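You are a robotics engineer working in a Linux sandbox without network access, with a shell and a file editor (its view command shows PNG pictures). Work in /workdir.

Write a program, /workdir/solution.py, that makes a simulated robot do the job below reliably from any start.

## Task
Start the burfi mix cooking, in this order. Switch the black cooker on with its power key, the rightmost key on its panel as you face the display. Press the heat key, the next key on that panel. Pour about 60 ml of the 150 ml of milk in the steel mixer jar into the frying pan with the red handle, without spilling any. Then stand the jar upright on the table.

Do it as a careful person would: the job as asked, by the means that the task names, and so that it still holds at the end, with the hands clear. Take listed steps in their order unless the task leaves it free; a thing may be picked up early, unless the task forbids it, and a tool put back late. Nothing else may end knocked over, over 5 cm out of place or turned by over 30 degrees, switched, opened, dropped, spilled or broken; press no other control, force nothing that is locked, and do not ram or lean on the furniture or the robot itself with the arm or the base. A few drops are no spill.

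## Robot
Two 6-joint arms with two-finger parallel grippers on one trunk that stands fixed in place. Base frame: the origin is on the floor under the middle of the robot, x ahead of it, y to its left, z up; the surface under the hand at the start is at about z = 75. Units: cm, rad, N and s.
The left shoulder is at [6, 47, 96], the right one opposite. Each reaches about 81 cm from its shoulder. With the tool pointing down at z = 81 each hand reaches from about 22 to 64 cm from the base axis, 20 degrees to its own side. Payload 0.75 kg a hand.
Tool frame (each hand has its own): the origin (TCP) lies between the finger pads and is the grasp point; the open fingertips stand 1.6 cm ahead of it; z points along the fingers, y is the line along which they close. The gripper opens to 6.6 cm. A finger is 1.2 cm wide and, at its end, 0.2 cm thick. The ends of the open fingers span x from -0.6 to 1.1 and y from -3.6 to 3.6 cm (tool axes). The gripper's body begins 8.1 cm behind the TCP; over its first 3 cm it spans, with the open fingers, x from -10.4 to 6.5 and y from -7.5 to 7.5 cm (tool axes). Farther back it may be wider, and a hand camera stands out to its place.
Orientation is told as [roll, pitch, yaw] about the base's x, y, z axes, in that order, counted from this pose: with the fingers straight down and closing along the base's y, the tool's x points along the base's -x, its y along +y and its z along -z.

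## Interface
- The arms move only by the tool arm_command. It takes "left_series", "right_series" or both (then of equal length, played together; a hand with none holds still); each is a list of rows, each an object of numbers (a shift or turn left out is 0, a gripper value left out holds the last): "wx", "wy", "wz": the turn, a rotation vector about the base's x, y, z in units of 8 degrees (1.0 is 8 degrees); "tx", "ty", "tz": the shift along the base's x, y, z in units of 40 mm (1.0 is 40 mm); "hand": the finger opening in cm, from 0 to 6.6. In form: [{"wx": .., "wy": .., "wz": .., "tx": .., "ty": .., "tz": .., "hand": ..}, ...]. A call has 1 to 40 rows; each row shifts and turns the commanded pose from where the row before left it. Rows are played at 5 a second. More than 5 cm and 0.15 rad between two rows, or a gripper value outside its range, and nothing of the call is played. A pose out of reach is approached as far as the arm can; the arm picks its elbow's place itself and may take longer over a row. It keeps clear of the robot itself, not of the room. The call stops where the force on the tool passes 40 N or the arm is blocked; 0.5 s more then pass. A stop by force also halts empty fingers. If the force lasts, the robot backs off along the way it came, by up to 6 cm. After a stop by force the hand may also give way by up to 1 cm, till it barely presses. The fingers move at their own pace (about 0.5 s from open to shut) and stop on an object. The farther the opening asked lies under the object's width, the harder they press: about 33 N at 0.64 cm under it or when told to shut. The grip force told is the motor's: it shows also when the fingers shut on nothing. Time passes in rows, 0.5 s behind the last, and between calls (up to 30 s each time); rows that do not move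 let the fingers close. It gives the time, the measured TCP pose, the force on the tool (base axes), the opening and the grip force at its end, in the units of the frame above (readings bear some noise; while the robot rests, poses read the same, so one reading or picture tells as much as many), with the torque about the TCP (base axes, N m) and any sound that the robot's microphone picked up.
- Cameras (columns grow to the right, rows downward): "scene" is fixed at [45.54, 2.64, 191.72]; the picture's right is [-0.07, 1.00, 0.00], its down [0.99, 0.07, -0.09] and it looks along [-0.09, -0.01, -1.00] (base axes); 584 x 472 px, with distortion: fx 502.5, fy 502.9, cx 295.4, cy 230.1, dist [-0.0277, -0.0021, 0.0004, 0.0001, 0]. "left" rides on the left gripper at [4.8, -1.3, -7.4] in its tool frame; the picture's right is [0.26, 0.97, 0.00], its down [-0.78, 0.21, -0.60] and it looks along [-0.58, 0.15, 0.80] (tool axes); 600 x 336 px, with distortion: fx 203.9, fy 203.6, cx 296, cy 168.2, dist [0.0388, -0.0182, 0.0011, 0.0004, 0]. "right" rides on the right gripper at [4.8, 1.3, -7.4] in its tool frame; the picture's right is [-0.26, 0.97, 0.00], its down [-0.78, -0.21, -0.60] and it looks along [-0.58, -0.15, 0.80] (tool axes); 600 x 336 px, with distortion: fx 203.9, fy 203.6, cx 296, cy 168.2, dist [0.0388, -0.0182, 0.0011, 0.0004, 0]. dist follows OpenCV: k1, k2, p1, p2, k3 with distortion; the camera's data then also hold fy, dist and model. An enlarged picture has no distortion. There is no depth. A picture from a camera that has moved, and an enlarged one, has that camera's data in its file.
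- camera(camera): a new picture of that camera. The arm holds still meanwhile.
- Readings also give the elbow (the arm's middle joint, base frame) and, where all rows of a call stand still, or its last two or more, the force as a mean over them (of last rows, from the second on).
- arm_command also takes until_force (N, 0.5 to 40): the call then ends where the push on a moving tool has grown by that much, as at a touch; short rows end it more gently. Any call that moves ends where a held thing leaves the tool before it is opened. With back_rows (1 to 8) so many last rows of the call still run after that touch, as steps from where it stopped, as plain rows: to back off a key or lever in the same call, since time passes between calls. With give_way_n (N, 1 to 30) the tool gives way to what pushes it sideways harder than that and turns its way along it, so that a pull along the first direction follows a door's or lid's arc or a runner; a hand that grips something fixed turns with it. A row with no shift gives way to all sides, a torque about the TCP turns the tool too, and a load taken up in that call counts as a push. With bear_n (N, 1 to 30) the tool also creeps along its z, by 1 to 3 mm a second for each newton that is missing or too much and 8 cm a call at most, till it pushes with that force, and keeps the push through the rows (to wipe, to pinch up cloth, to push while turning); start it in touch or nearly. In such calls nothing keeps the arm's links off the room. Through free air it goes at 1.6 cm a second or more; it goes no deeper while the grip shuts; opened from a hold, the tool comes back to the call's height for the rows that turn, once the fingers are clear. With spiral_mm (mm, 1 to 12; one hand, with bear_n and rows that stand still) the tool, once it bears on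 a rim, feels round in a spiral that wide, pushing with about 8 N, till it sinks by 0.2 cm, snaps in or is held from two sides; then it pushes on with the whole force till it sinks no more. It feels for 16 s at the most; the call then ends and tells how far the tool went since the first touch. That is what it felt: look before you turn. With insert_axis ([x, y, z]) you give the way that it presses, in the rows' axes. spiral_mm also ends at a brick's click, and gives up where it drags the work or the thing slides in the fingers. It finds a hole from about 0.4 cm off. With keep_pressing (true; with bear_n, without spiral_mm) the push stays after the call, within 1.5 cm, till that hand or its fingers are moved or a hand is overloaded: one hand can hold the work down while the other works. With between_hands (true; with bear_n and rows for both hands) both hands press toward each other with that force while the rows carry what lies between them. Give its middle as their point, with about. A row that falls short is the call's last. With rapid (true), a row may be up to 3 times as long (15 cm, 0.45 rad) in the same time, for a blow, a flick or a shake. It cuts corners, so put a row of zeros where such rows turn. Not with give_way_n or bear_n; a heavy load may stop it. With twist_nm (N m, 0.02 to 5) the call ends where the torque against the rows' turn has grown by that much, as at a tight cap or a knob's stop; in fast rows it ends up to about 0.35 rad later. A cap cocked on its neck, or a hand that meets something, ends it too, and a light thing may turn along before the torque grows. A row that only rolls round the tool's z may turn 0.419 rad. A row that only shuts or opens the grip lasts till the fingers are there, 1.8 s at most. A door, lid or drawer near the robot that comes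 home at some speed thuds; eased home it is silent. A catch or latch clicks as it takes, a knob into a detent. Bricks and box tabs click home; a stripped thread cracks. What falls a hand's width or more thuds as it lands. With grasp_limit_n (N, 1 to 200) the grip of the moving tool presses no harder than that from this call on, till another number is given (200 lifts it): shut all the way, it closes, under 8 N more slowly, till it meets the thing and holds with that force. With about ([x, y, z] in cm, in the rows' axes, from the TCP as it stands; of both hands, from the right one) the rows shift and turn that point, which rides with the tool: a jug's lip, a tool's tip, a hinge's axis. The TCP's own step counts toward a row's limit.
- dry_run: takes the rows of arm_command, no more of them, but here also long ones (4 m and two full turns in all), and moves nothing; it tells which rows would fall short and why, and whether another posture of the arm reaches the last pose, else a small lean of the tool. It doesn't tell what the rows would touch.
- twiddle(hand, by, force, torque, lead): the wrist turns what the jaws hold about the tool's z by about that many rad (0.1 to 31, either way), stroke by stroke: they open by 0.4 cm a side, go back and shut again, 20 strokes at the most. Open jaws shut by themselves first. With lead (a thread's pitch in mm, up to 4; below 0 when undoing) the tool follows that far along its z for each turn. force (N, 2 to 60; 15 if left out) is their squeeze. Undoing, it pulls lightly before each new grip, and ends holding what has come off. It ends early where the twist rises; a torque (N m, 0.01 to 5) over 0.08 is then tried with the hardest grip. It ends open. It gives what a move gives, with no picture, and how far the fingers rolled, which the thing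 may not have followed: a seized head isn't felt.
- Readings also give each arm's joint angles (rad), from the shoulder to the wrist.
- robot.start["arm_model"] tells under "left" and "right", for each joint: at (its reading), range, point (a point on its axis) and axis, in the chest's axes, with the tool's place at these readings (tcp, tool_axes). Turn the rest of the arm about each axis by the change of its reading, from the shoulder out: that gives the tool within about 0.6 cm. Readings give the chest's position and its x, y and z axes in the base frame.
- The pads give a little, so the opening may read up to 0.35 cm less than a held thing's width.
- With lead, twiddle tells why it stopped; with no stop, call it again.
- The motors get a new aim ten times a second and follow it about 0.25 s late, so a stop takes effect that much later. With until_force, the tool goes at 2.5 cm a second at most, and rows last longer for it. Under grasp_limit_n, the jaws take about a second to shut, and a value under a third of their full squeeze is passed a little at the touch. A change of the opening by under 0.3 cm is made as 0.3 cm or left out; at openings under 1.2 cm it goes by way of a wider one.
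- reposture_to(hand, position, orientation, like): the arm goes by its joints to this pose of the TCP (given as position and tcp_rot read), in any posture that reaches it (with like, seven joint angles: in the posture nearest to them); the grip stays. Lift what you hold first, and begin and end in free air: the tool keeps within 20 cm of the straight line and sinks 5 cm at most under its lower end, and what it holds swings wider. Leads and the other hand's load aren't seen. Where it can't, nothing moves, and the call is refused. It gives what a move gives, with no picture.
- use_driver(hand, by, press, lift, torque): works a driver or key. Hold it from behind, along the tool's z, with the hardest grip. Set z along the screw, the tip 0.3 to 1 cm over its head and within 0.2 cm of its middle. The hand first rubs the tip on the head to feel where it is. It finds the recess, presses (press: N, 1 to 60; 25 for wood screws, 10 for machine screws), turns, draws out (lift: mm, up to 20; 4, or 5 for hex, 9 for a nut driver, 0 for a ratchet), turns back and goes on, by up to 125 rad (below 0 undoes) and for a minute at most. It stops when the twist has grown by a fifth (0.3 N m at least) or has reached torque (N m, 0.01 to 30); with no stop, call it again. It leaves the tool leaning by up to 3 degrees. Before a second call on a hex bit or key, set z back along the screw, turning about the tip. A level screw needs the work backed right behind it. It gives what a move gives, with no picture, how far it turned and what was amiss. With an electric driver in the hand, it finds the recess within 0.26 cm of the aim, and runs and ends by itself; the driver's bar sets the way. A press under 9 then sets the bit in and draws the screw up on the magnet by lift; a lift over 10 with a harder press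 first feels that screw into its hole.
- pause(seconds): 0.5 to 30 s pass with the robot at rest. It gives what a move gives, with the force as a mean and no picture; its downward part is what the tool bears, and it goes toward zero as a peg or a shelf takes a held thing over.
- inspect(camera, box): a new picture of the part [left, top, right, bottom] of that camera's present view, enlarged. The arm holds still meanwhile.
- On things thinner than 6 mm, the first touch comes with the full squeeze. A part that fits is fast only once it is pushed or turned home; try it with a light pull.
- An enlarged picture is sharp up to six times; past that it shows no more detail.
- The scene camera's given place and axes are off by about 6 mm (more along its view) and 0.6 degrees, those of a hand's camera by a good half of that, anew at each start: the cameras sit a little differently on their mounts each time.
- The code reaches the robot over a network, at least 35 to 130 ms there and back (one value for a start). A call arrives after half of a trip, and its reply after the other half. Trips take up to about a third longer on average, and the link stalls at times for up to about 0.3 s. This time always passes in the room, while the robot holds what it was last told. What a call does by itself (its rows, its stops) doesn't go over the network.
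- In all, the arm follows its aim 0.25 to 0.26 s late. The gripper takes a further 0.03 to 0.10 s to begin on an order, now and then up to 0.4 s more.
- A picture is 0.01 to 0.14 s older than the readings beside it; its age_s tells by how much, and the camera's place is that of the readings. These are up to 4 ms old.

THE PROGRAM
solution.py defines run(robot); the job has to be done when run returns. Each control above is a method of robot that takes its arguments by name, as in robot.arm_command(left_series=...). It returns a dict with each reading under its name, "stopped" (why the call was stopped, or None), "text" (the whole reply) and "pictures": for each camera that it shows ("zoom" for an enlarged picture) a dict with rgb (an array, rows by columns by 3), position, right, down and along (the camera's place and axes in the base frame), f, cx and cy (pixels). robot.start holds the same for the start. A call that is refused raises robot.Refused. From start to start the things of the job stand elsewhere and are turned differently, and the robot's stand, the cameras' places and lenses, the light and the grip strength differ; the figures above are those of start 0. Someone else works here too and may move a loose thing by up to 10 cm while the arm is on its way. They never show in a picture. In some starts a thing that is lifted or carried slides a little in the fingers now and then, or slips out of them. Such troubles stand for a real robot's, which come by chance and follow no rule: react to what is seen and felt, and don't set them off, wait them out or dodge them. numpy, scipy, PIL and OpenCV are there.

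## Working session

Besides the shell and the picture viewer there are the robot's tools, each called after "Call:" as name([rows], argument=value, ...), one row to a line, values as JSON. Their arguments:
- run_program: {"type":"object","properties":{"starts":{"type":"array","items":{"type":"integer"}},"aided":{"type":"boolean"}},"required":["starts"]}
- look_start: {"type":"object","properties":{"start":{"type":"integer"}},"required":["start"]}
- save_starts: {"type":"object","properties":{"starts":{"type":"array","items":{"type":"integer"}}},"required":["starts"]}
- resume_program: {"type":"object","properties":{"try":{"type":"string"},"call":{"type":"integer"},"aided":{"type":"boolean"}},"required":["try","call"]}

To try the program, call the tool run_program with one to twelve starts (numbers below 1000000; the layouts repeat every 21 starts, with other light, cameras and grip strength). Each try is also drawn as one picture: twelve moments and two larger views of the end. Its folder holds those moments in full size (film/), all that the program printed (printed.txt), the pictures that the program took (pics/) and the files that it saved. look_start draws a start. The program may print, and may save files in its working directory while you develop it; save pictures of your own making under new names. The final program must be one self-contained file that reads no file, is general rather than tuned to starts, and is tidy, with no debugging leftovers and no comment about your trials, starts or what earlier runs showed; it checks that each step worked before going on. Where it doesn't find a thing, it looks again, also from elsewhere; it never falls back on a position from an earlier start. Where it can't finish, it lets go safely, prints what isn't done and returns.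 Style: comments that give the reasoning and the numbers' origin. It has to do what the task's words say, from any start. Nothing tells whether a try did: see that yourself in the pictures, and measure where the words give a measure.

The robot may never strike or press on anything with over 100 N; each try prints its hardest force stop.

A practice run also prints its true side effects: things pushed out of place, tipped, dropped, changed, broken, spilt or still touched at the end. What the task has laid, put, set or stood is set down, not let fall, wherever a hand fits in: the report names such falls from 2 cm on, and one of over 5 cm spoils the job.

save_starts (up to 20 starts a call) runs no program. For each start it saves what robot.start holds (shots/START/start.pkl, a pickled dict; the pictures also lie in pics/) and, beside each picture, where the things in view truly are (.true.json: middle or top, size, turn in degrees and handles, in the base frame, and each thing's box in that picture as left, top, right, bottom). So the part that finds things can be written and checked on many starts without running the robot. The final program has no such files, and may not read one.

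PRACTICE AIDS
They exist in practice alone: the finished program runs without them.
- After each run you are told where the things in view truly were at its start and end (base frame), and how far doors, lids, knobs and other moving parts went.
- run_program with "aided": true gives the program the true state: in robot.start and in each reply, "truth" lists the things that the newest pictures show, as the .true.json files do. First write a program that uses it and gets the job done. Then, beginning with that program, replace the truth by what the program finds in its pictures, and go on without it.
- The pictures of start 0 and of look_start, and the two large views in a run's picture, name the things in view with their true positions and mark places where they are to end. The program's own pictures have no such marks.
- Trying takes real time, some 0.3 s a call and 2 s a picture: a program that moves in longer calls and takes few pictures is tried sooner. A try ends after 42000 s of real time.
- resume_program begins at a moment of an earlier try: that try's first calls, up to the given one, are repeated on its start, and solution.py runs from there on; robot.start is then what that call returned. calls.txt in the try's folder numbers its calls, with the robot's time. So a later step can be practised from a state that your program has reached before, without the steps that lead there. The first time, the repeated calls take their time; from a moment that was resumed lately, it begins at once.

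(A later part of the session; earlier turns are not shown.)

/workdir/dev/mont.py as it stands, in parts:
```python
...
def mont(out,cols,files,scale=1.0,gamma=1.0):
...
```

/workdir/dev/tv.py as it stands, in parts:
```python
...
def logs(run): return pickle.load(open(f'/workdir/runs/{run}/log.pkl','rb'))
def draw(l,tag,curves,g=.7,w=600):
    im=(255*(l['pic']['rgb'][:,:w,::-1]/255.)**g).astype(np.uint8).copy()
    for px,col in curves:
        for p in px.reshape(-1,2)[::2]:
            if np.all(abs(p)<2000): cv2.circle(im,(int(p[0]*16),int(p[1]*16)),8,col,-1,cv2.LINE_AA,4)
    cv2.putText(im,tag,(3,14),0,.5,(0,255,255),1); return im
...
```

```bash
cd /workdir; cat dev/base.py; cat dev/vis.py
```

```text
import numpy as np, cv2, pickle
from scipy.spatial.transform import Rotation as Rot
np.set_printoptions(precision=3, suppress=True, linewidth=160)
R0=np.diag([-1.,1,-1])
def rpy(r,p,y): return Rot.from_euler('xyz',[r,p,y]).as_matrix()@R0
def rv(v): return Rot.from_rotvec(v).as_matrix()
def logr(R): return Rot.from_matrix(R).as_rotvec()
def axes(pic): return np.array([pic['right'],pic['down'],pic['along']],float)
def project(pic,P):
    c=(np.atleast_2d(P)-pic['position'])@axes(pic).T
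    x,y=c[:,0]/c[:,2],c[:,1]/c[:,2]
    if 'dist' in pic:
        k1,k2,p1,p2,k3=pic['dist']; r=x*x+y*y; g=1+k1*r+k2*r*r+k3*r**3
        x,y=x*g+2*p1*x*y+p2*(r+2*x*x), y*g+p1*(r+2*y*y)+2*p2*x*y
    return np.c_[pic['cx']+pic['f']*x,pic['cy']+pic.get('fy',pic['f'])*y]
class Dev:
    def __init__(s,robot):
        s.r=robot; s.last=robot.start; s.log=[]
        s.cmd={h:s.pose(h) for h in('left','right')}
        s.intr={c:{k:v for k,v in p.items() if k!='rgb'} for c,p in robot.start.get('pictures',{}).items()}
        s.truth={t['name']:t for t in robot.start.get('truth',[])}
    def pose(s,h): return np.array(s.last[h+'_position'],float), rpy(*s.last[h+'_tcp_rot'])
    def note(s,r):
        for t in r.get('truth',[]): s.truth[t['name']]=t
        if 'left_position' in r: s.last=r
        return r
    def rows(s,h,p,R,step,turn,n=None):
        p0,Ra=s.cmd[h]; d=np.array(p,float)-p0; w=logr(R@Ra.T)
        n=n or int(max(1,np.ceil(np.linalg.norm(d)/step),np.ceil(np.linalg.norm(w)/turn)))
        t=d/n/4; w=w/n/np.radians(8)
        return [dict(tx=float(t[0]),ty=float(t[1]),tz=float(t[2]),wx=float(w[0]),wy=float(w[1]),wz=float(w[2])) for _ in range(n)]
    def move(s,h,p=None,R=None,hand=None,step=3.,turn=0.12,rest=0,**kw):
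        p=s.cmd[h][0] if p is None else np.array(p,float); R=s.cmd[h][1] if R is None else R
        rows=s.rows(h,p,R,step,turn)+[{'tx':0.} for _ in range(rest)]
        if hand is not None: rows[0]['hand']=hand
        for i in range(0,len(rows),40):
            r=s.note(s.r.arm_command(**{h+'_series':rows[i:i+40]},**kw))
            if r['stopped']: print('STOPPED',r['stopped']); break
            if 'out of reach' in r['text'] or np.linalg.norm(s.pose(h)[0]-p)>3 and i+40>=len(rows):
                print('SHORT',[l for l in r['text'].split('\n') if not l.startswith(('left_','right_','chest'))]); s.save(); raise SystemExit
        s.cmd[h]=(p,R) if not r['stopped'] else s.pose(h)
        return r
    def glide(s,h,p=None,R=None,speed=10.,turn=0.4,pivot=(0,0,0),rest=0,nmin=3,**kw):
        p0,Ra=s.cmd[h]; p=p0 if p is None else np.array(p,float); R=Ra if R is None else R
        a=p0+Ra@pivot; b=p+R@pivot; w=logr(R@Ra.T)
        n=int(min(40-rest,max(nmin,np.ceil(5*1.57*max(np.linalg.norm(b-a)/speed,np.linalg.norm(w)/turn)))))
        rows=[]; pp,RR=p0,Ra
        for i in range(1,n+1):
            t=.5-.5*np.cos(np.pi*i/n); Ri=rv(w*t)@Ra; pi=a+(b-a)*t-Ri@pivot
            x=(pi-pp)/4; y=logr(Ri@RR.T)/np.radians(8); pp,RR=pi,Ri
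            rows.append(dict(zip(('tx','ty','tz','wx','wy','wz'),map(float,np.r_[x,y]))))
        r=s.note(s.r.arm_command(**{h+'_series':rows+[{'tx':0.}]*rest},**kw))
        s.cmd[h]=(p,R) if not r['stopped'] else s.pose(h)
        if r['stopped']: print('STOPPED',r['stopped'])
        if 'out of reach' in r['text'] or np.linalg.norm(s.pose(h)[0]-s.cmd[h][0])>6:
            print('SHORT',s.extra(r)); s.show(h); raise SystemExit
        return r
    def to(s,h,p,R,n=2,**kw):
        for k in range(n):
            pm,Rm=s.pose(h); pc,Rc=s.cmd[h]
            if k and np.linalg.norm(p-pm)<.4 and np.linalg.norm(logr(R@Rm.T))<.015: break
            r=s.glide(h,pc+p-pm,R@Rm.T@Rc,**kw)
        return r
    def show(s,h,tag=''):
        p,R=s.pose(h); pc,Rc=s.cmd[h]
        print(tag,h,'t',s.last['time'],'p',p,'err',p-pc,np.degrees(logr(R@Rc.T)).round(1),'F',s.last[h+'_force'],'w',s.last[h+'_width'],s.last[h+'_grip_force'],'q',s.last[h+'_joint angles'])
    def pic(s,c,tag='',box=None):
        r=s.note(s.r.camera(camera=c) if box is None else s.r.inspect(camera=c,box=[int(b) for b in box]))
        p=r['pictures'][c if box is None else 'zoom']
        if box is None: s.intr[c]={k:v for k,v in p.items() if k!='rgb'}
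        s.log.append(dict(tag=tag,cam=c,pic=p,read={k:v for k,v in s.last.items() if k not in('pictures','text','truth','arm_model')},truth=r.get('truth')))
        return p
    def zoom(s,c,P,half,tag=''):
        v=s.pic(c,'_'); s.log.pop()
        u=project(v,P)[0]; H,W=v['rgb'].shape[:2]
        return s.pic(c,tag,np.clip([u[0]-half,u[1]-half*H/W,u[0]+half,u[1]+half*H/W],0,[W,H,W,H]))
    def extra(s,r): return [l for l in r['text'].split('\n') if not l.startswith(('left_','right_','time','chest','left joints','right joints'))]
    def save(s): pickle.dump(s.log,open('log.pkl','wb'))
import numpy as np, cv2
from scipy.spatial.transform import Rotation
def turn(v): return Rotation.from_rotvec(v).as_matrix()
def unit(v): return v/np.linalg.norm(v,axis=-1,keepdims=True)
UP=np.array([0,0,1.])
class View:
    def __init__(self, pic):
        self.rgb=pic['rgb'].astype(np.float32)
        self.size=np.array(self.rgb.shape[1::-1])
        self.place=np.array(pic['position'],float)
        self.axes=np.array([pic['right'],pic['down'],pic['along']],float)
        self.f=np.array([pic['f'],pic.get('fy',pic['f'])]); self.centre=np.array([pic['cx'],pic['cy']])
        self.dist=pic.get('dist',[0]*5)
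    def pixel(self,points):
        c=(np.asarray(points,float)-self.place)@self.axes.T
        z=np.maximum(c[...,2],1e-3); x,y=np.clip(c[...,0]/z,-2,2),np.clip(c[...,1]/z,-2,2)
        k1,k2,p1,p2,k3=self.dist; r=x*x+y*y; q=np.minimum(r,3); g=1+k1*q+k2*q*q+k3*q**3
        return self.centre+self.f*np.stack([x*g+2*p1*x*y+p2*(r+2*x*x),y*g+p1*(r+2*y*y)+2*p2*x*y],-1)
    def holds(self,px,margin=2): return np.all((px>=margin)&(px<=self.size-1-margin),axis=-1)
def sample(image,px):
    px=px.astype(np.float32)
    return cv2.remap(image,px[...,0],px[...,1],cv2.INTER_LINEAR,borderMode=cv2.BORDER_REPLICATE)
CHROMA=3.
def tones(rgb):
    s=np.sqrt(rgb+10); r,g,b=s[...,0],s[...,1],s[...,2]
    return np.dstack([(r+g+b)/3,CHROMA*(r-g)/1.4,CHROMA*(r+g-2*b)/2.4])
def normals(px):
    t=unit(np.gradient(px,axis=-2)+1e-9)
    return np.stack([t[...,1],-t[...,0]],-1)
DBG={}
def fit_outline(view,outline,guess,spread,blurs,floor=.06):
    """outline(x) -> pixels (curves, points, 2) and which of them can be seen"""
    rng=np.random.default_rng(0); image=tones(view.rgb); guess=np.array(guess,float); spread=np.array(spread,float); dims=len(guess)
    def improve(x,smooth,blur,wide):
        px,seen=outline(x); n=normals(px); inside=seen&view.holds(px)
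        if inside.sum()<20: return [(0.,x)]
        J=np.stack([((outline(x+d)[0]-px)*n).sum(-1)/d.sum() for d in np.diag(spread*.01)],-1)
        one_px=np.linalg.cholesky(np.linalg.inv(J[inside].T@J[inside]/inside.sum()+np.diag((blur/spread)**2))/dims)
        step=blur/2; reach=np.percentile(np.linalg.norm(J[inside]*spread,axis=1),90)*2.5*wide+9*blur
        s=np.arange(-int(reach/step),int(reach/step)+1)*step; table=[]
        for p,m in zip(px,n):
            at=p[:,None]+m[:,None]*s[:,None]
            g=np.gradient(sample(smooth,at),axis=1)*2
            g=np.linalg.norm(cv2.GaussianBlur(g,(1,7),0,sigmaY=1.2),axis=-1)
            table.append(np.where(view.holds(at),g/(cv2.GaussianBlur(g,(25,1),5)+floor),.6))
        table=np.array(table,np.float32)[seen]; J=J[seen]/step; rows=np.arange(len(J),dtype=np.float32)
        def score(d):
            cols=(d@J.T+len(s)//2).astype(np.float32)
            edge=cv2.remap(table,cols,np.broadcast_to(rows,cols.shape),cv2.INTER_LINEAR).mean(1)
            return edge-.004*(((x+d-guess)/spread)**2).sum(1)
        d=rng.normal(size=(3000,dims))*spread if wide else rng.normal(size=(500,dims))@one_px.T*2.5*blur
        d[0]=0; d=d[np.argsort(-score(d))[:40 if wide else 8]]
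        for size in blur*np.geomspace(1.5,.12,10):
            tries=d[:,None]+size*rng.normal(size=(len(d),16,dims))@one_px.T; tries[:,0]=d
            q=score(tries.reshape(-1,dims)).reshape(len(d),-1); d=tries[np.arange(len(d)),q.argmax(1)]
        found=[]
        for i in np.argsort(-q.max(1)):
            if all(np.sqrt(np.mean((J@(x+d[i]-y))**2))>2 for _,y in found): found.append((q[i].max(),x+d[i]))
        return found[:5 if wide else 1]
    found=[(0.,guess)]
    for k,blur in enumerate(blurs):
        smooth=cv2.GaussianBlur(image,(0,0),blur*.7)
        found=sorted((f for _,x in found for f in improve(x,smooth,blur,k==0)),key=lambda f:-f[0])[:max(1,2*(len(blurs)-k)-3)]
    return found[0][1],float(found[0][0])
RIM_R,BEAD=4.935,.115
WALL_R,TAPER,DEPTH=4.82,.088,6.8
ANG=np.linspace(0,2*np.pi,160,endpoint=False); RING=np.c_[np.cos(ANG),np.sin(ANG),0*ANG]
def fit_rim(view,centre,axes,shift,lean,blurs=(6,3,1.6,1.),hinge=None):
    hinge=centre if hinge is None else hinge
    def pose(x):
        R=turn(axes[:,:2]@x[3:]); return hinge+x[:3]+R@(centre-hinge),R@axes
    def outline(x):
        c,A=pose(x); P=c+RIM_R*RING@A.T
        out=unit(np.cross(np.cross(A[:,2],RING@A.T),P-view.place))
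        return view.pixel(np.array([P+BEAD*out,P-BEAD*out])),np.ones((2,len(P)),bool)
    x,q=fit_outline(view,outline,np.zeros(5),[shift]*3+[lean]*2,blurs); DBG['rim']=outline(x)[0]
    return *pose(x),q
def shore(level,slope):
    k=RING[:,:2]@slope; z=np.maximum((level+WALL_R*k)/(1-TAPER*k),-DEPTH)
    xy=RING[:,:2]*(WALL_R+TAPER*z)[:,None]; dry=z-level-xy@slope
    return np.c_[xy+np.outer(dry,slope/(slope@slope+1e-6)),z]
def fit_milk(view,centre,axes,level,slope,dl,ds,blurs=(4,2,1.2,1.)):
    eye=(view.place-centre)@axes
    def outline(x):
        P=shore(x[0],x[1:3]); mouth=P+(eye-P)*(-P[:,2:]/(eye[2]-P[:,2:]))
        return view.pixel(centre+P@axes.T)[None],(np.hypot(*mouth[:,:2].T)<WALL_R-.25)[None]
    x,q=fit_outline(view,outline,np.r_[level,slope],[dl,ds,ds],blurs); DBG['milk']=outline(x)
    return x,q
def volume(level,slope):
    z=(np.arange(100)+.5)*-DEPTH/100; r=WALL_R+TAPER*z
    c=np.clip((z-level)/(r*(np.hypot(*slope)+1e-3)),-1,1)
    return float((r*r*(np.arccos(c)-c*np.sqrt(1-c*c))).mean()*DEPTH)
def level_of(ml,slope):
    lv=np.linspace(-14,0,57); return float(np.interp(ml,[volume(l,slope) for l in lv],lv))
```

```bash
cd /workdir; cat dev/e6.py; cat dev/plan6.py; cat dev/e7.py; cat dev/kin.py; cat dev/t4.py
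```

```text
def run(robot):
    d=Dev(robot)
    try: go(d)
    except SystemExit: pass
    d.save()
BOX=[0,0,330,230]; SH=np.array([6,47,96.])
B=np.radians(25); U=np.array([-np.sin(B),-np.cos(B),0]); RIM=np.array([0,-4.9,-1.5]); LIP=RIM+4.9*U; FOOT=RIM+4.4*U+[0,0,10.2]
def play(d,h,poses,rest=0):
    rows=[]; pp,RR=d.cmd[h]
    for p,R in poses:
        rows.append(dict(zip(('tx','ty','tz','wx','wy','wz'),map(float,np.r_[(p-pp)/4,logr(R@RR.T)/np.radians(8)])))); pp,RR=p,R
    r=d.note(d.r.arm_command(**{h+'_series':rows+[{'tx':0.}]*rest})); d.cmd[h]=(pp,RR)
    if r['stopped'] or 'out of reach' in r['text']: print('TROUBLE',d.extra(r)); raise SystemExit
    return r
def ease(n): return .5-.5*np.cos(np.pi*np.arange(1,n+1)/n)
def reach(p,R,lim=58.8):
    W=p-20*R[:,2]-SH; h=np.linalg.norm(W[:2]); hm=np.sqrt(lim**2-W[2]**2)
    return p-np.r_[W[:2]/h*max(0,h-hm),0]
def go(d):
    t=d.truth['frying pan']; y=np.radians(t['yaw']); jar=np.array(d.truth['mixer jar']['centre'])
    rate,peak,hold,where=min(PLAN.items(),key=lambda kv:np.linalg.norm(np.array(kv[0])-np.r_[t['centre'][:2],jar[:2]]))[1]
    print('PLAN',rate,peak,hold,where)
    pan=(np.r_[t['centre'][:2],0]+rv([0,0,y])@[-5.75,-1.05,0])[:2]
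    if where=='pan': d.move('right',[pan[0]-9,pan[1]-22,98],rv([0.6,0,0])@rpy(0,0,1.3))
    else: d.move('right',[24,-42,104],rpy(0,0,0.),step=4)
    top=jar+[0,0,5.1]
    d.move('left',top+[-7,0,12],rpy(0,0,0),rest=2); d.zoom('left',top,110,'jar 1')
    j=np.array(d.truth['mixer jar']['centre'])
    if np.linalg.norm(j-jar)>.5: print('jar moved',j); top=j+[0,0,5.1]
    d.move('left',top+[0,4.9,3],rpy(0,0,0),rest=2)
    j=np.array(d.truth['mixer jar']['centre'])
    if np.linalg.norm(j+[0,0,5.1]-top)>.5: print('jar moved',j); top=j+[0,0,5.1]; d.move('left',top+[0,4.9,3],rpy(0,0,0),rest=2)
    d.move('left',top+[0,4.9,-2.3],rpy(0,0,0),step=1,rest=2); d.pic('left','down',BOX)
    d.note(d.r.arm_command(left_series=[{'hand':float(w)} for w in np.arange(6.2,1.1,-.3)]+[{'hand':0.}]+[{'tx':0.}]*5))
    d.show('left','shut'); grasp=d.cmd['left'][0].copy()
    d.glide('left',grasp+[0,0,19],rest=12); d.pic('left','lifted',BOX)
    t=d.truth['frying pan']; y=np.radians(t['yaw']); pan=(np.r_[t['centre'][:2],0]+rv([0,0,y])@[-5.75,-1.05,0])[:2]
    zf=85.8
    if where=='table': pan=np.array([54.,31]); zf=88
    v=SH[:2]-pan; m=np.arctan2(v[1],v[0])+np.radians(np.interp(np.linalg.norm(v),[58,68],[30,12]))
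    e=np.array([np.cos(m),np.sin(m),0]); ax=np.cross([0,0,1],e); w=R0@U; Ru=rv([0,0,m-np.arctan2(w[1],w[0])])@R0
    def pose(th,z,lim=58.5):
        R=rv(np.radians(th)*ax)@Ru
        return reach(np.r_[pan,z]-e*(-1+(th-36)*.29)-R@FOOT,R,lim),R
    def info(tag):
        p,R=d.pose('left'); j=d.truth['mixer jar']; pc,Rc=d.cmd['left']
        print(tag,'t',d.last['time'],'read',np.degrees(np.arccos(-R[2,2])).round(1),'cmd',np.degrees(np.arccos(-Rc[2,2])).round(1),'true',j['tilt'],j.get('foot_top_z'),'lip',(p+R@LIP-[*pan,0]).round(1),'foot',(p+R@FOOT-[*pan,0]).round(1),'err',(p-pc).round(1),'q',d.last['left_joint angles'],'w',d.last['left_width'])
        return np.degrees(np.arccos(-R[2,2]))
    d.glide('left',*pose(22,94),pivot=(0,0,-20),speed=8,turn=.45,rest=0); d.move('left',rest=15); d.pic('left','22',BOX); info('22')
    play(d,'left',[pose(22+12*s,94-5*s) for s in ease(12)],rest=15); d.pic('left','34 a',BOX); info('34 a')
    p,R=d.pose('left'); dz=(p+R@FOOT)[2]-89
    play(d,'left',[pose(34,89+(zf-dz-89)*s) for s in ease(8)],rest=20); d.pic('left','34 b',BOX); d.pic('left','34 z',[30,10,240,180]); info('34 b')
    BACK=min(44,peak-8); z0=zf-dz; off=d.truth['mixer jar']['tilt']-34; th=peak-off
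    n=max(3,int(round((th-34)/rate*5)))
    play(d,'left',[pose(34+(th-34)*s,z0) for s in ease(n)],rest=int(hold*5)); info('peak')
    d.pic('left','peak',BOX)
    if where=='pan': d.zoom('right',np.r_[pan,87],120,'side')
    play(d,'left',[pose(th+(BACK-th)*s,z0+3.5*min(1,(k+1)/2)) for k,s in enumerate(ease(5))]); info('back')
    d.pic('left','44 a',BOX); d.move('left',rest=7); d.pic('left','44 b',BOX); d.move('left',rest=7); d.pic('left','44 c',BOX); d.pic('left','44 z',[30,10,240,180]); info('44')
    play(d,'left',[pose(BACK+(22-BACK)*s,z0+3.5+(95-z0-3.5)*s) for s in ease(9)],rest=8); d.pic('left','22 after',BOX); info('22 after')
    d.glide('left',grasp+[0,0,18],R0,pivot=(0,0,-20),speed=14,turn=.7)
    d.glide('left',grasp+[0,0,0.6],speed=12); info('down')
    for k in range(6):
        if d.last['left_force'][2]>14: break
        d.move('left',d.cmd['left'][0]-[0,0,0.5]); print(d.pose('left')[0],d.last['left_force'])
    d.note(d.r.arm_command(left_series=[{'hand':float(w)} for w in np.arange(1.2,4,.6)]))
    d.move('left',top+[0,4.9,5],step=2); d.move('left',top+[-7,0,12],rpy(0,0,0),hand=6.6); d.zoom('left',top,110,'jar after')
    d.zoom('scene',np.r_[pan,85],110,'scene end')
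PLAN={(52.8, -3.2, 27.9, 24.8): (30, 1.5, 0), (44.5, -1.3, 24.8, 26.7): (30, 1.5, -1), (52.0, 5.1, 30.9, 37.8): (30, 2.1, 0), (52.8, 0.6, 33.3, 27.3): (30, 2.1, -1), (46.5, -0.7, 29.4, 26.2): (22, 1.5, -0.5), (51.5, 1.5, 24.9, 26.8): (22, 2.1, -0.5), (54.1, 0.9, 29.4, 28.2): (30, 1.5, 0), (47.7, -2.1, 33.8, 27.4): (30, 1.5, -1), (54.6, -1.9, 41.1, 26.2): (30, 2.1, 0), (41.1, 7.3, 26.5, 38.1): (30, 2.1, -1), (47.6, 10.6, 28.6, 38.3): (22, 1.5, -0.5), (53.1, -1.5, 27.9, 18.5): (22, 2.1, -0.5)}
def run(robot):
    d=Dev(robot)
    try: go(d)
    except SystemExit: pass
    d.save()
SH=np.array([6,47,96.])
def play(d,h,poses,rest=0):
    rows=[]; pp,RR=d.cmd[h]
    for p,R in poses:
        rows.append(dict(zip(('tx','ty','tz','wx','wy','wz'),map(float,np.r_[(p-pp)/4,logr(R@RR.T)/np.radians(8)])))); pp,RR=p,R
    r=d.note(d.r.arm_command(**{h+'_series':rows+[{'tx':0.}]*rest})); d.cmd[h]=(pp,RR)
    if r['stopped'] or 'out of reach' in r['text']: print('TROUBLE',d.extra(r)); d.show(h); raise SystemExit
    return r
def ease(n): return .5-.5*np.cos(np.pi*np.arange(1,n+1)/n)
def reach(p,R,lim):
    W=p-20*R[:,2]-SH; h=np.linalg.norm(W[:2]); hm=np.sqrt(lim**2-W[2]**2)
    return p-np.r_[W[:2]/h*max(0,h-hm),0]
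def go(d):
    t=d.truth['frying pan']; jar=np.array(d.truth['mixer jar']['centre'])
    lam,depth,toff=min(PLAN.items(),key=lambda kv:np.linalg.norm(np.array(kv[0])-np.r_[t['centre'][:2],jar[:2]]))[1]
    print('PLAN',lam,depth,toff); lam=np.radians(lam); beta=np.radians(25)
    a=np.array([np.sin(lam),0,-np.cos(lam)]); tt=np.array([np.cos(lam),0,np.sin(lam)]); y=np.array([0,1.,0]); u=-np.cos(beta)*y-np.sin(beta)*tt
    B=np.c_[u,np.cross(a,u),a]; RIM=-4.9*y+depth*a+toff*tt; LIP=RIM+B@[4.9,0,0]; FOOT=RIM+B@[4.4,0,-10.2]
    G=np.diag([-1.,1,1])@np.c_[tt,y,a].T
    d.move('right',[24,-42,104],rpy(0,0,0.),step=4)
    top=jar+[0,0,5.1]
    def both(tag):
        v=d.pic('left',tag); c=project(v,d.pose('left')[0]+d.pose('left')[1]@(RIM+B@[.5,0,-4]))[0]
        d.pic('left',tag+' z',np.clip([c[0]-150,c[1]-84,c[0]+150,c[1]+84],0,[600,336,600,336]))
    d.move('left',top-G@RIM+[0,-3,12],G,rest=2); d.zoom('left',top,130,'jar 1')
    j=np.array(d.truth['mixer jar']['centre'])
    if np.linalg.norm(j-jar)>.5: print('jar moved',j); top=j+[0,0,5.1]
    d.move('left',top-G@RIM+[0,0,5.5],G,rest=2); both('above')
    j=np.array(d.truth['mixer jar']['centre'])
    if np.linalg.norm(j+[0,0,5.1]-top)>.5: print('jar moved',j); top=j+[0,0,5.1]; d.move('left',top-G@RIM+[0,0,5.5],G,rest=2)
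    d.move('left',d.cmd['left'][0]+top-G@RIM-d.pose('left')[0],G,step=1,rest=2); d.pic('left','down'); d.show('left','down')
    d.note(d.r.arm_command(left_series=[{'hand':float(w)} for w in np.arange(6.2,1.1,-.3)]+[{'hand':0.}]+[{'tx':0.}]*5))
    d.pic('left','shut'); grasp=d.cmd['left'][0].copy(); print('shut',d.last['left_width'],d.truth['mixer jar']['tilt'],np.array(d.truth['mixer jar']['centre'])+[0,0,5.1]-top)
    t=d.truth['frying pan']; yw=np.radians(t['yaw']); pan=(np.r_[t['centre'][:2],0]+rv([0,0,yw])@[-5.75,-1.05,0])[:2]
    def info(tag):
        p,R=d.pose('left'); j=d.truth['mixer jar']; pc,Rc=d.cmd['left']
        print(tag,'read',np.degrees(np.arccos(min(1,(R@a)[2]))).round(1),'true',j['tilt'],j.get('foot_top_z'),'foot',(p+R@FOOT-[*pan,0]).round(1),'cen err',(np.array(j['centre'])-p-R@(RIM-5.1*a)).round(1),'err',(p-pc).round(1),np.array(d.last['left_joint angles']).round(2),'w',d.last['left_width'],'F',round(np.linalg.norm(d.last['left_force'])))
    d.glide('left',grasp+[0,0,19],rest=15); both('lifted'); info('lifted')
    v=SH[:2]-pan; az=np.arctan2(v[1],v[0])
    def pose(th,m,foot):
        R=rv([0,0,m])@rv([0,np.radians(th),0])@B.T
        return reach(foot-R@FOOT,R,55.5),R
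    m1=az-np.radians(80); e=np.array([np.cos(m1),np.sin(m1),0]); f1=np.r_[pan,95]-4*e
    w=G@u; m0=np.arctan2(w[1],w[0]); f0=d.cmd['left'][0]+G@FOOT
    play(d,'left',[pose(12*s,m0+(m1-.2-m0)*s,f0+(f1-f0)*s) for s in ease(36)]); info('12'); d.move('left',rest=15); both('12')
    play(d,'left',[pose(12+16*s,m1-.2+.2*s,f1-[0,0,5*s]) for s in ease(12)]); info('28'); d.move('left',rest=15);  both('28'); d.zoom('scene',np.r_[pan,88],120,'over')
    d.move('left',rest=25); both('28 late')
import sys; sys.path.insert(0,'/workdir/dev')
from base import *
import json
from scipy.optimize import least_squares
def truth(s):
    T={}
    for c in ['scene','left','right']:
        for t in json.load(open(f'/workdir/shots/{s}/pics/000_{c}.true.json'))['things']: T[t['name']]=t
    return T
def start(s): return pickle.load(open(f'/workdir/shots/{s}/start.pkl','rb'))
AM=start(0)['arm_model']
def fk(h,q):
    m=AM[h]; R=np.eye(3); t=np.zeros(3); pts=[]
    for i in range(7):
        a=np.array(m['axis'][i]); p=np.array(m['point'][i]); pts.append(R@p+t+[0,0,96])
        Ri=rv(a*(q[i]-m['at'][i])); t=R@(p-Ri@p)+t; R=R@Ri
    return R@np.array(m['tcp'])+t+[0,0,96], R@np.array(m['tool_axes']).T, pts
def ik(h,p,R,q0=None):
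    q0=np.array(AM[h]['at'] if q0 is None else q0); I=[0,1,3,4,5,6]
    def f(x):
        q=q0.copy(); q[I]=x; pp,RR,_=fk(h,q); return np.r_[pp-p,20*logr(RR@R.T)]
    r=least_squares(f,q0[I]); q=q0.copy(); q[I]=r.x
    return q,np.linalg.norm(r.fun)
def bowl(t):
    y=np.radians(t['yaw']); c,s=np.cos(y),np.sin(y); o=np.array([-5.75,-1.05])
    return np.array(t['centre'][:2])+[c*o[0]-s*o[1],s*o[0]+c*o[1]]
if __name__=='__main__':
    for s in range(21):
        T=truth(s); b=bowl(T['frying pan']); hk=np.array(T['heat key']['centre'][:2]); hd=np.array(T['frying pan']['handles'][0][:2])
        v=b-[6,47]
        print(s,b.round(1),'rel cooker',(b-T['induction cooker']['centre'][:2]).round(1),'D',np.hypot(*v).round(1),'az',np.degrees(np.arctan2(v[1],v[0])).round(),'to heat',np.linalg.norm(b-hk).round(1),'handle dir',np.degrees(np.arctan2(*(hd-b)[::-1])).round(),'hd-heat',(hd-hk).round(1))
from kin import *
SH=np.array([6,47,96.])
def frame(lam,beta,depth=1.5,toff=-.5):
    a=np.array([np.sin(lam),0,-np.cos(lam)]); t=np.array([np.cos(lam),0,np.sin(lam)]); y=np.array([0,1.,0])
    u=-np.cos(beta)*y-np.sin(beta)*t
    return np.c_[u,np.cross(a,u),a], -4.9*y+depth*a+toff*t
for lam,beta in((30,25),(30,10),(22,25)):
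 B,RIM=frame(np.radians(lam),np.radians(beta)); LIP=RIM+B@[4.9,0,0]; FOOT=RIM+B@[4.4,0,-10.2]
 print('=====',lam,beta)
 for s in (0,9,13):
  T=truth(s); c=bowl(T['frying pan']); az=np.arctan2(*(SH[:2]-c)[::-1])
  for dm in (-65,):
    mm=az+np.radians(dm); ax=np.array([-np.sin(mm),np.cos(mm),0]); e=np.array([np.cos(mm),np.sin(mm),0])
    q=[.9,.4,0,1.1,0,1.0,2.9]
    print('start',s,'D',np.linalg.norm(c-SH[:2]).round(),'dm',dm)
    for th,z in ((0,93),(20,93),(35,86),(43,85.7),(50,85.7),(58,85.7)):
        Rj=rv(np.radians(th)*ax)@rv([0,0,mm]); R=rv(-np.radians(6)*ax)@Rj@B.T; foot=np.r_[c,z]-4.*e
        Bh=R.T@Rj; lip=RIM+Bh@[4.9,0,0]; ft=RIM+Bh@[4.4,0,-10.2]
        p=foot-R@ft; W=p-20*R[:,2]-SH; h=np.linalg.norm(W[:2]); hm=np.sqrt(55.5**2-W[2]**2)
        if h>hm: p[:2]-=W[:2]/h*(h-hm)
        q,err=ik('left',p,R,q)
        low=min((p+R@k)[2] for k in([-10.4,-2.5,-8.1],[-3,-7.5,-8.1],[3,-7.5,-8.1],[-10.4,-2.5,-11]))
        print('  ',th,'lip',np.linalg.norm((p+R@lip)[:2]-c).round(1),'foot',np.linalg.norm((p+R@ft)[:2]-c).round(1),q.round(2),round(err,2),'low',low.round(1),(p+R@[-10.4,-7.5,-8.1])[2].round(1))
```

```bash
cd /workdir; cat dev/tv.py dev/t9.py dev/t10.py dev/showlog.py dev/e5.py; ls runs; ls runs/009_start0 runs/009_start0/pics | head -40
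```

```text
from kin import *
from mont import mont
import vis,time
from vis import *
def logs(run): return pickle.load(open(f'/workdir/runs/{run}/log.pkl','rb'))
def draw(l,tag,curves,g=.7,w=600):
    im=(255*(l['pic']['rgb'][:,:w,::-1]/255.)**g).astype(np.uint8).copy()
    for px,col in curves:
        for p in px.reshape(-1,2)[::2]:
            if np.all(abs(p)<2000): cv2.circle(im,(int(p[0]*16),int(p[1]*16)),8,col,-1,cv2.LINE_AA,4)
    cv2.putText(im,tag,(3,14),0,.5,(0,255,255),1); return im
def jar(l): return [t for t in l['truth'] if t['name']=='mixer jar'][0]
from tv import *
ims=[]; data=[]
for run in [f'009_start{s}' for s in (0,2,9,10,13,14,17,19)]:
    L={l['tag']:l for l in logs(run)}; rel=None
    for t in ('jar 1','jar 2','above','down','lifted','28'):
        l=L[t]; v=View(l['pic']); top=np.array(jar(l)['centre'])+[0,0,4.99]; p=np.array(l['read']['left_position']); R=rpy(*l['read']['left_tcp_rot']); t0=time.time()
        if t=='jar 1': c,A,q=fit_rim(v,top,np.eye(3),.8,.05,(10,5,2.5,1.4,1))
        elif t in('jar 2','above','down'): c,A,q=fit_rim(v,c,A,.35,.025)
        else:
            c,A=p+R@rel[0],R@rel[1]; c,A,q=fit_rim(v,c,A,.35,.07 if t=='lifted' else .03,hinge=p+R@[0,0,-1.5])
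        rel=(c-p)@R,R.T@A
        g=A[2] if t in('lifted','28') else UP
        if t=='28': g=A.T@gup
        sl=-g[:2]/g[2]; x,qm=fit_milk(v,c,A,level_of(140,sl),sl,.3,.06 if t in('lifted','28') else .02)
        n=unit(np.r_[-x[1:],1]); gup=A@n
        print(run[4:],t,rel[0].round(2),np.degrees(rel[1][:2,2]).round(1),round(q,2),'milk',x.round(3),round(qm,2),'V',round(volume(x[0],x[1:]),1),'tilt',np.degrees(np.arccos(n[2])).round(1),jar(l)['tilt'],round(time.time()-t0,2))
        data.append((run,t,l['pic'],c,A,x))
        if t in('lifted','28'): px,seen=DBG['milk']; ims.append(draw(l,f'{run} {t}',[(DBG['rim'],(0,0,255)),(px[seen],(255,0,255))],w=480))
mont('/workdir/view/a.png',4,ims); pickle.dump(data,open('/tmp/fits.pkl','wb'))
from tv import *
def circ(v,c,A,z,R):
    eye=(v.place-c)@A
    def outline(x):
        P=RING*x[1]+[0,0,x[0]]; mouth=P+(eye-P)*(-P[:,2:]/(eye[2]-P[:,2:]))
        return v.pixel(c+P@A.T)[None],(np.hypot(*mouth[:,:2].T)<4.6)[None]
    return fit_outline(v,outline,[z,R],[.3,.1],(3,1.5,1,1))
for run,t,pic,c,A,x in pickle.load(open('/tmp/fits.pkl','rb')):
    if t in('jar 1','down'): x,q=circ(View(pic),c,A,-4.45,4.43); print(run,t,x.round(3),round(q,2))
for run,tags in [(f'011_start{s}',('jar 1',)) for s in(0,1,2,3,5,9)]+[('008_start1',('jar 1','jar 2','jar after 1','jar after 2'))]:
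    L={l['tag']:l for l in logs(run)}
    for t in tags:
        l=L[t]; v=View(l['pic']); top=np.array(jar(l)['centre'])+[0,0,4.99]
        c,A,q=fit_rim(v,top,np.eye(3),.8,.05,(10,5,2.5,1.4,1)); x,qm=circ(v,c,A,*((-6.3,4.25) if 'after' in t else (-4.45,4.43))); print(run,t,round(q,2),x.round(3),round(qm,2))
import sys,pickle,cv2,numpy as np,glob
sys.path.insert(0,'/workdir/dev')
from mont import mont
def load(run): return pickle.load(open(glob.glob(f'/workdir/runs/{run}*/log.pkl')[0],'rb'))
if __name__=='__main__':
    L=load(sys.argv[1]); cols=int(sys.argv[2]); sc=float(sys.argv[3]); g=float(sys.argv[4])
    idx=[int(a) for a in sys.argv[5:]] or range(len(L))
    ims=[]
    for i in idx:
        im=L[i]['pic']['rgb'][:,:,::-1].copy(); im=(255*(im/255.)**g).astype(np.uint8)
        if sc!=1: im=cv2.resize(im,None,fx=sc,fy=sc,interpolation=cv2.INTER_AREA if sc<1 else cv2.INTER_CUBIC)
        cv2.putText(im,f"{i} {L[i]['tag']}",(3,14),0,0.45,(0,255,255),1); ims.append(im)
    mont('/workdir/view/a.png',cols,ims)
def run(robot):
    d=Dev(robot)
    try: go(d)
    except SystemExit: pass
    d.save()
BOX=[0,0,330,230]
def go(d):
    for c,p in d.r.start['pictures'].items():
        d.log.append(dict(tag='start',cam=c,pic=p,read={k:v for k,v in d.last.items() if k not in('pictures','text','truth','arm_model')},truth=d.r.start['truth']))
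    d.move('left',[24,58,104],rpy(0,0,0.),step=4); d.move('right',[24,-42,104],rpy(0,0,0.),step=4,rest=2)
    for c in('scene','left','right'): d.pic(c,'park')
    jar=np.array(d.truth['mixer jar']['centre']); key=np.array(d.truth['power key']['handles'][0])
    t=d.truth['frying pan']; y=np.radians(t['yaw'])
    pan=np.r_[t['centre'][:2],0]+rv([0,0,y])@[-5.75,-1.05,0]
    top=jar+[0,0,5.1]; f=d.intr['scene']['f']/(d.intr['scene']['position'][2]-82)
    d.zoom('scene',key+[0,8,0],16*f,'panel'); d.zoom('scene',pan+[0,0,87],18*f,'pan'); d.zoom('scene',top,10*f,'jar')
    yaw=1.4 if t['handles'][0][0]<37 else 0.1 if t['handles'][0][0]<42 else 0.7
    R=rv([0,0,yaw])@rv([0,-.35,0])@R0; TIP=np.array([.6,0,1.6])
    d.move('right',key+[0,0,14]-R@TIP,R,hand=0)
    for h in (6,3.5,1.5):
        d.move('right',key+[0,0,h]-R@TIP,R,step=2,rest=2); d.pic('right',f'key {h}',[200,40,400,152])
    d.pic('right','key full')
    d.move('right',key+[0,0,16]-R@TIP,R); d.move('right',[24,-42,104],rpy(0,0,0),step=4)
    d.move('left',top+[-5,0,14],rpy(0,0,0),rest=2); d.zoom('left',top,110,'jar 1')
    d.move('left',top+[-2,1,6],rpy(0,0,0),rest=2); d.zoom('left',top,130,'jar 2')
    d.move('left',top+[0,4.9,3],rpy(0,0,0),rest=2); d.pic('left','above',[60,0,360,200])
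    d.move('left',top+[0,4.9,-2.3],rpy(0,0,0),step=1,rest=2); d.pic('left','down',BOX)
    d.note(d.r.arm_command(left_series=[{'hand':float(w)} for w in np.arange(6.2,1.1,-.35)]+[{'hand':0.}]+[{'tx':0.}]*5))
    d.pic('left','shut',BOX)
    d.glide('left',d.cmd['left'][0]+[0,0,18],rest=8); d.pic('left','lifted',BOX)
    b=np.radians(25); u=np.array([-np.sin(b),-np.cos(b),0]); LIP=np.array([0,-4.9,-1.5])+4.9*u
    m=np.radians(165); ax=np.array([-np.sin(m),np.cos(m),0])
    def pose(th,lip):
        Ru=rpy(0,0,0); w=Ru@u; Ru=rv([0,0,m-np.arctan2(w[1],w[0])])@Ru
        R=rv(np.radians(th)*ax)@Ru
        return lip-R@LIP,R
    v=pan[:2]-[6,47]; D=np.linalg.norm(v)
    p,R=pose(28,np.r_[[6,47]+v/D*min(D-4,50),99]); d.glide('left',p,R,rest=12); d.pic('left','28',BOX); d.pic('left','28 full'); d.zoom('scene',pan+[0,0,87],22*f,'over')
003_start0
004_start0
005_start0
006_start1
007_start1
008_start1
009_start0
009_start10
009_start13
009_start14
009_start17
009_start19
009_start2
009_start9
010_start0
010_start9
011_start0
011_start1
011_start2
011_start3
011_start5
011_start9
runs/009_start0:
calls.txt
film
film.png
log.pkl
pics
printed.txt
solution.py

runs/009_start0/pics:
000_left.json
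000_left.png
000_right.json
000_right.png
000_scene.json
000_scene.png
004_scene.json
004_scene.png
005_left.json
005_left.png
006_right.json
006_right.png
007_scene.json
007_scene.png
008_zoom.json
008_zoom.png
009_scene.json
009_scene.png
010_zoom.json
010_zoom.png
011_scene.json
011_scene.png
012_zoom.json
012_zoom.png
015_zoom.json
015_zoom.png
018_zoom.json
018_zoom.png
020_zoom.json
020_zoom.png
```

View /workdir/start0/pics/000_scene.png

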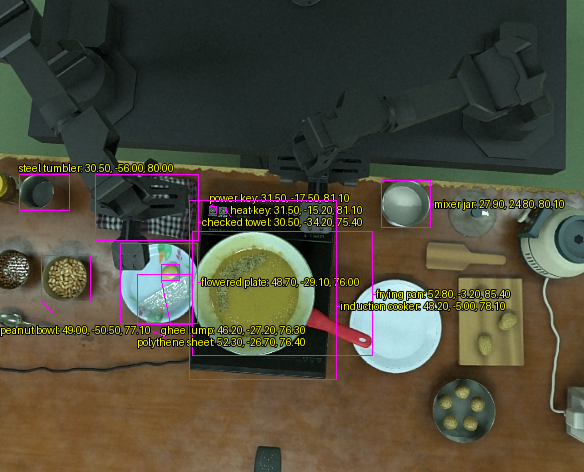

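```bash
cd /workdir/dev; cat mont.py; cat > /tmp/s1.py <<'E'
import sys; sys.path.insert(0,'/workdir/dev')
from tv import *
ims=[]
for s in (0,2,9,10,13,14,17,19):
    L=logs(f'009_start{s}')
    l=[l for l in L if l['tag']=='park' and l['cam']=='scene'][0]
    ims.append(draw(l,f'{s}',[],g=.8)[120:440,60:540])
mont('/workdir/view/a.png',3,ims)
ims=[]
for s in (0,2,9,10,13,14,17,19):
    L={l['tag']:l for l in logs(f'009_start{s}')}
    ims.append(draw(L['panel'],f'{s}',[],g=.6)[80:400])
mont('/workdir/view/b.png',3,ims)
E
python /tmp/s1.py
```

```text
import sys,cv2,numpy as np,os
# usage: mont.py out cols [scale] files...
def mont(out,cols,files,scale=1.0,gamma=1.0):
    ims=[]
    for f in files:
        im=cv2.imread(f) if isinstance(f,str) else f.copy()
        if gamma!=1: im=(255*(im/255.)**gamma).astype(np.uint8)
        if scale!=1: im=cv2.resize(im,None,fx=scale,fy=scale,interpolation=cv2.INTER_AREA if scale<1 else cv2.INTER_CUBIC)
        if isinstance(f,str): cv2.putText(im,os.path.basename(f)[:-4],(3,14),0,0.45,(0,255,255),1)
        ims.append(im)
    rows=[]
    W=max(i.shape[1] for i in ims)
    for k in range(0,len(ims),cols):
        r=ims[k:k+cols]; H=max(i.shape[0] for i in r)
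        row=np.zeros((H,W*cols,3),np.uint8)
        for j,i in enumerate(r): row[:i.shape[0],j*W:j*W+i.shape[1]]=i
        rows.append(row)
    cv2.imwrite(out,np.vstack(rows))
if __name__=='__main__':
    mont(sys.argv[1],int(sys.argv[2]),sys.argv[5:],float(sys.argv[3]),float(sys.argv[4]))
```

View /workdir/view/a.png

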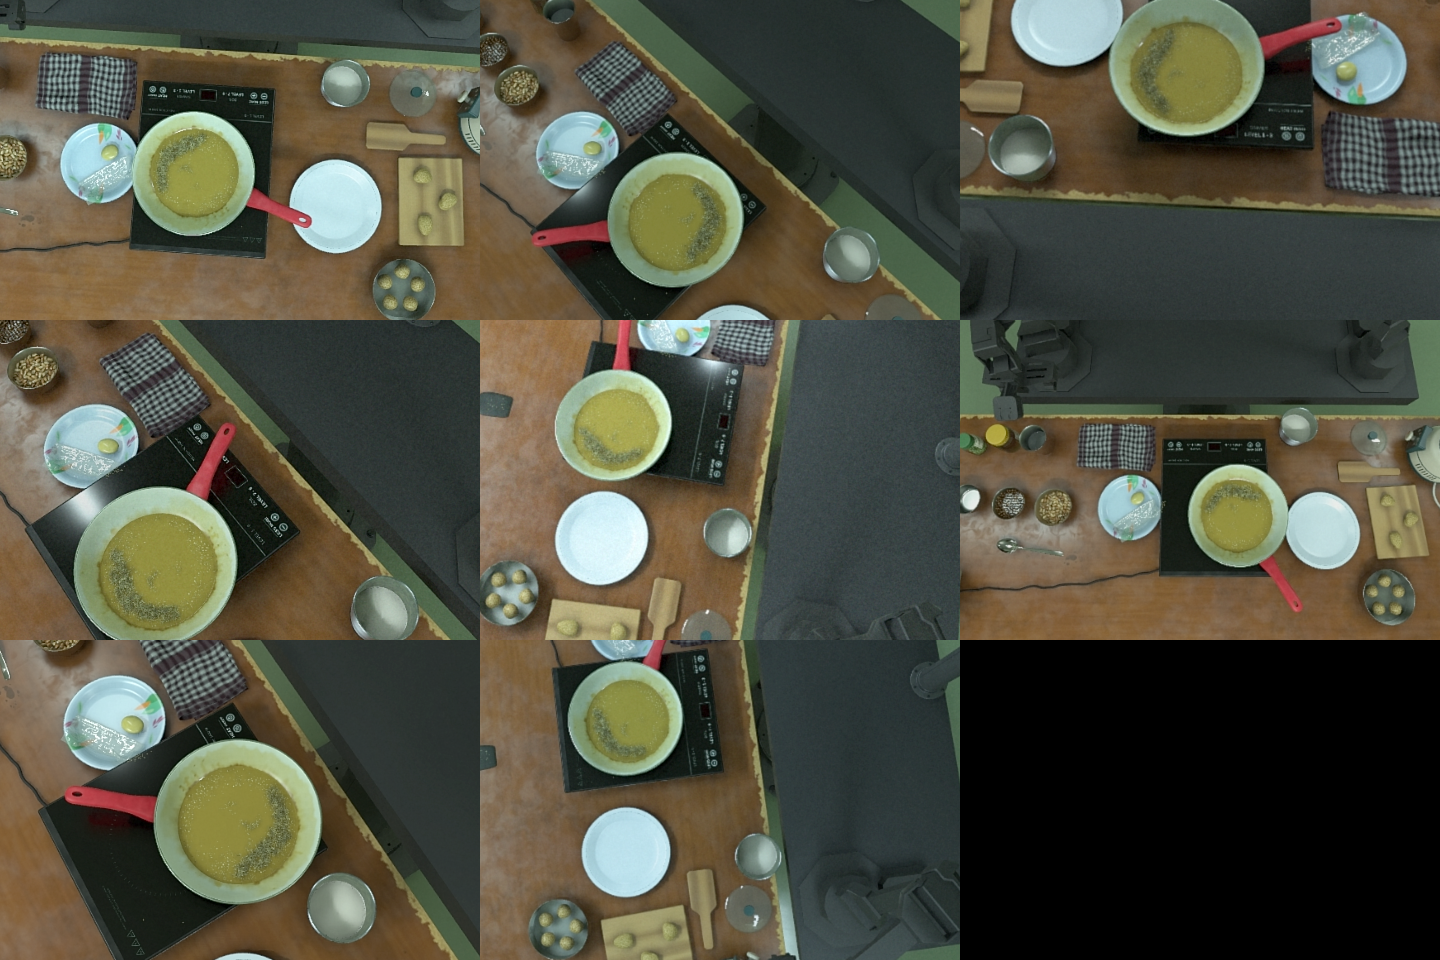

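View /workdir/view/b.png

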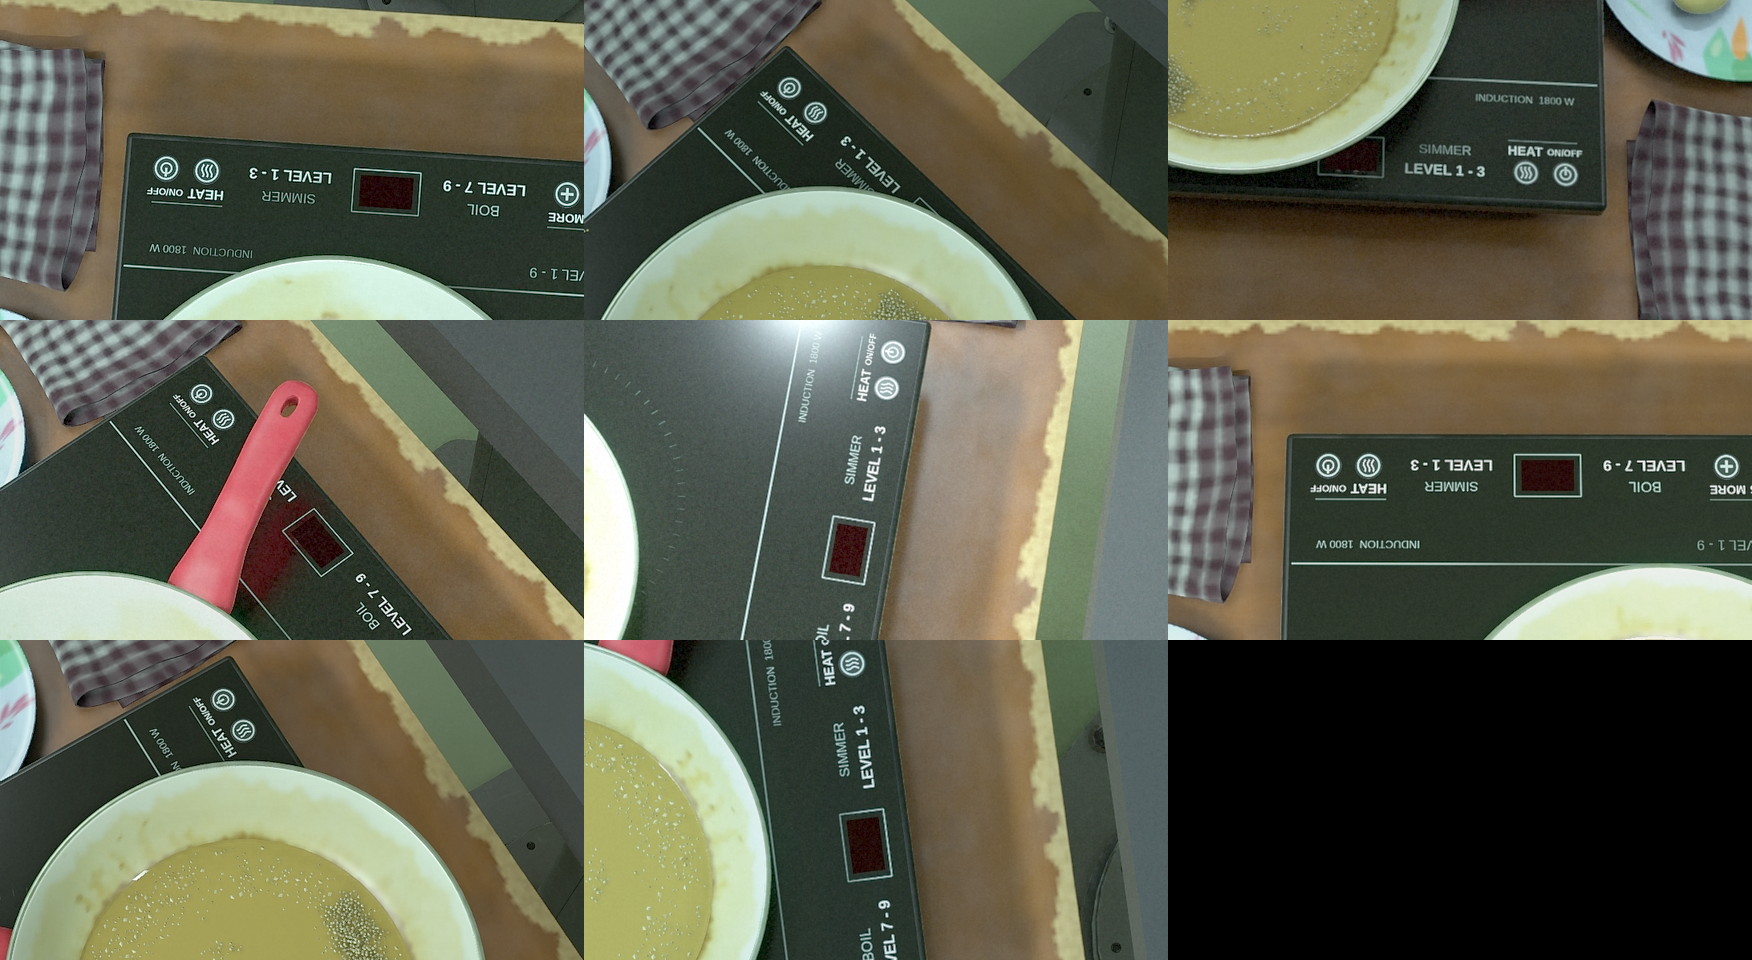

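```bash
cd /workdir/dev; cat > /tmp/s1.py <<'E'
import sys; sys.path.insert(0,'/workdir/dev')
from tv import *
ims=[]
for s in (0,10,17,19):
    L={l['tag']:l for l in logs(f'009_start{s}')}
    for t in ('key 6','key 1.5','key full'):
        ims.append(draw(L[t],f'{s} {t}',[],g=.6))
mont('/workdir/view/a.png',3,ims)
E
python /tmp/s1.py
```

```text
(no output)
```

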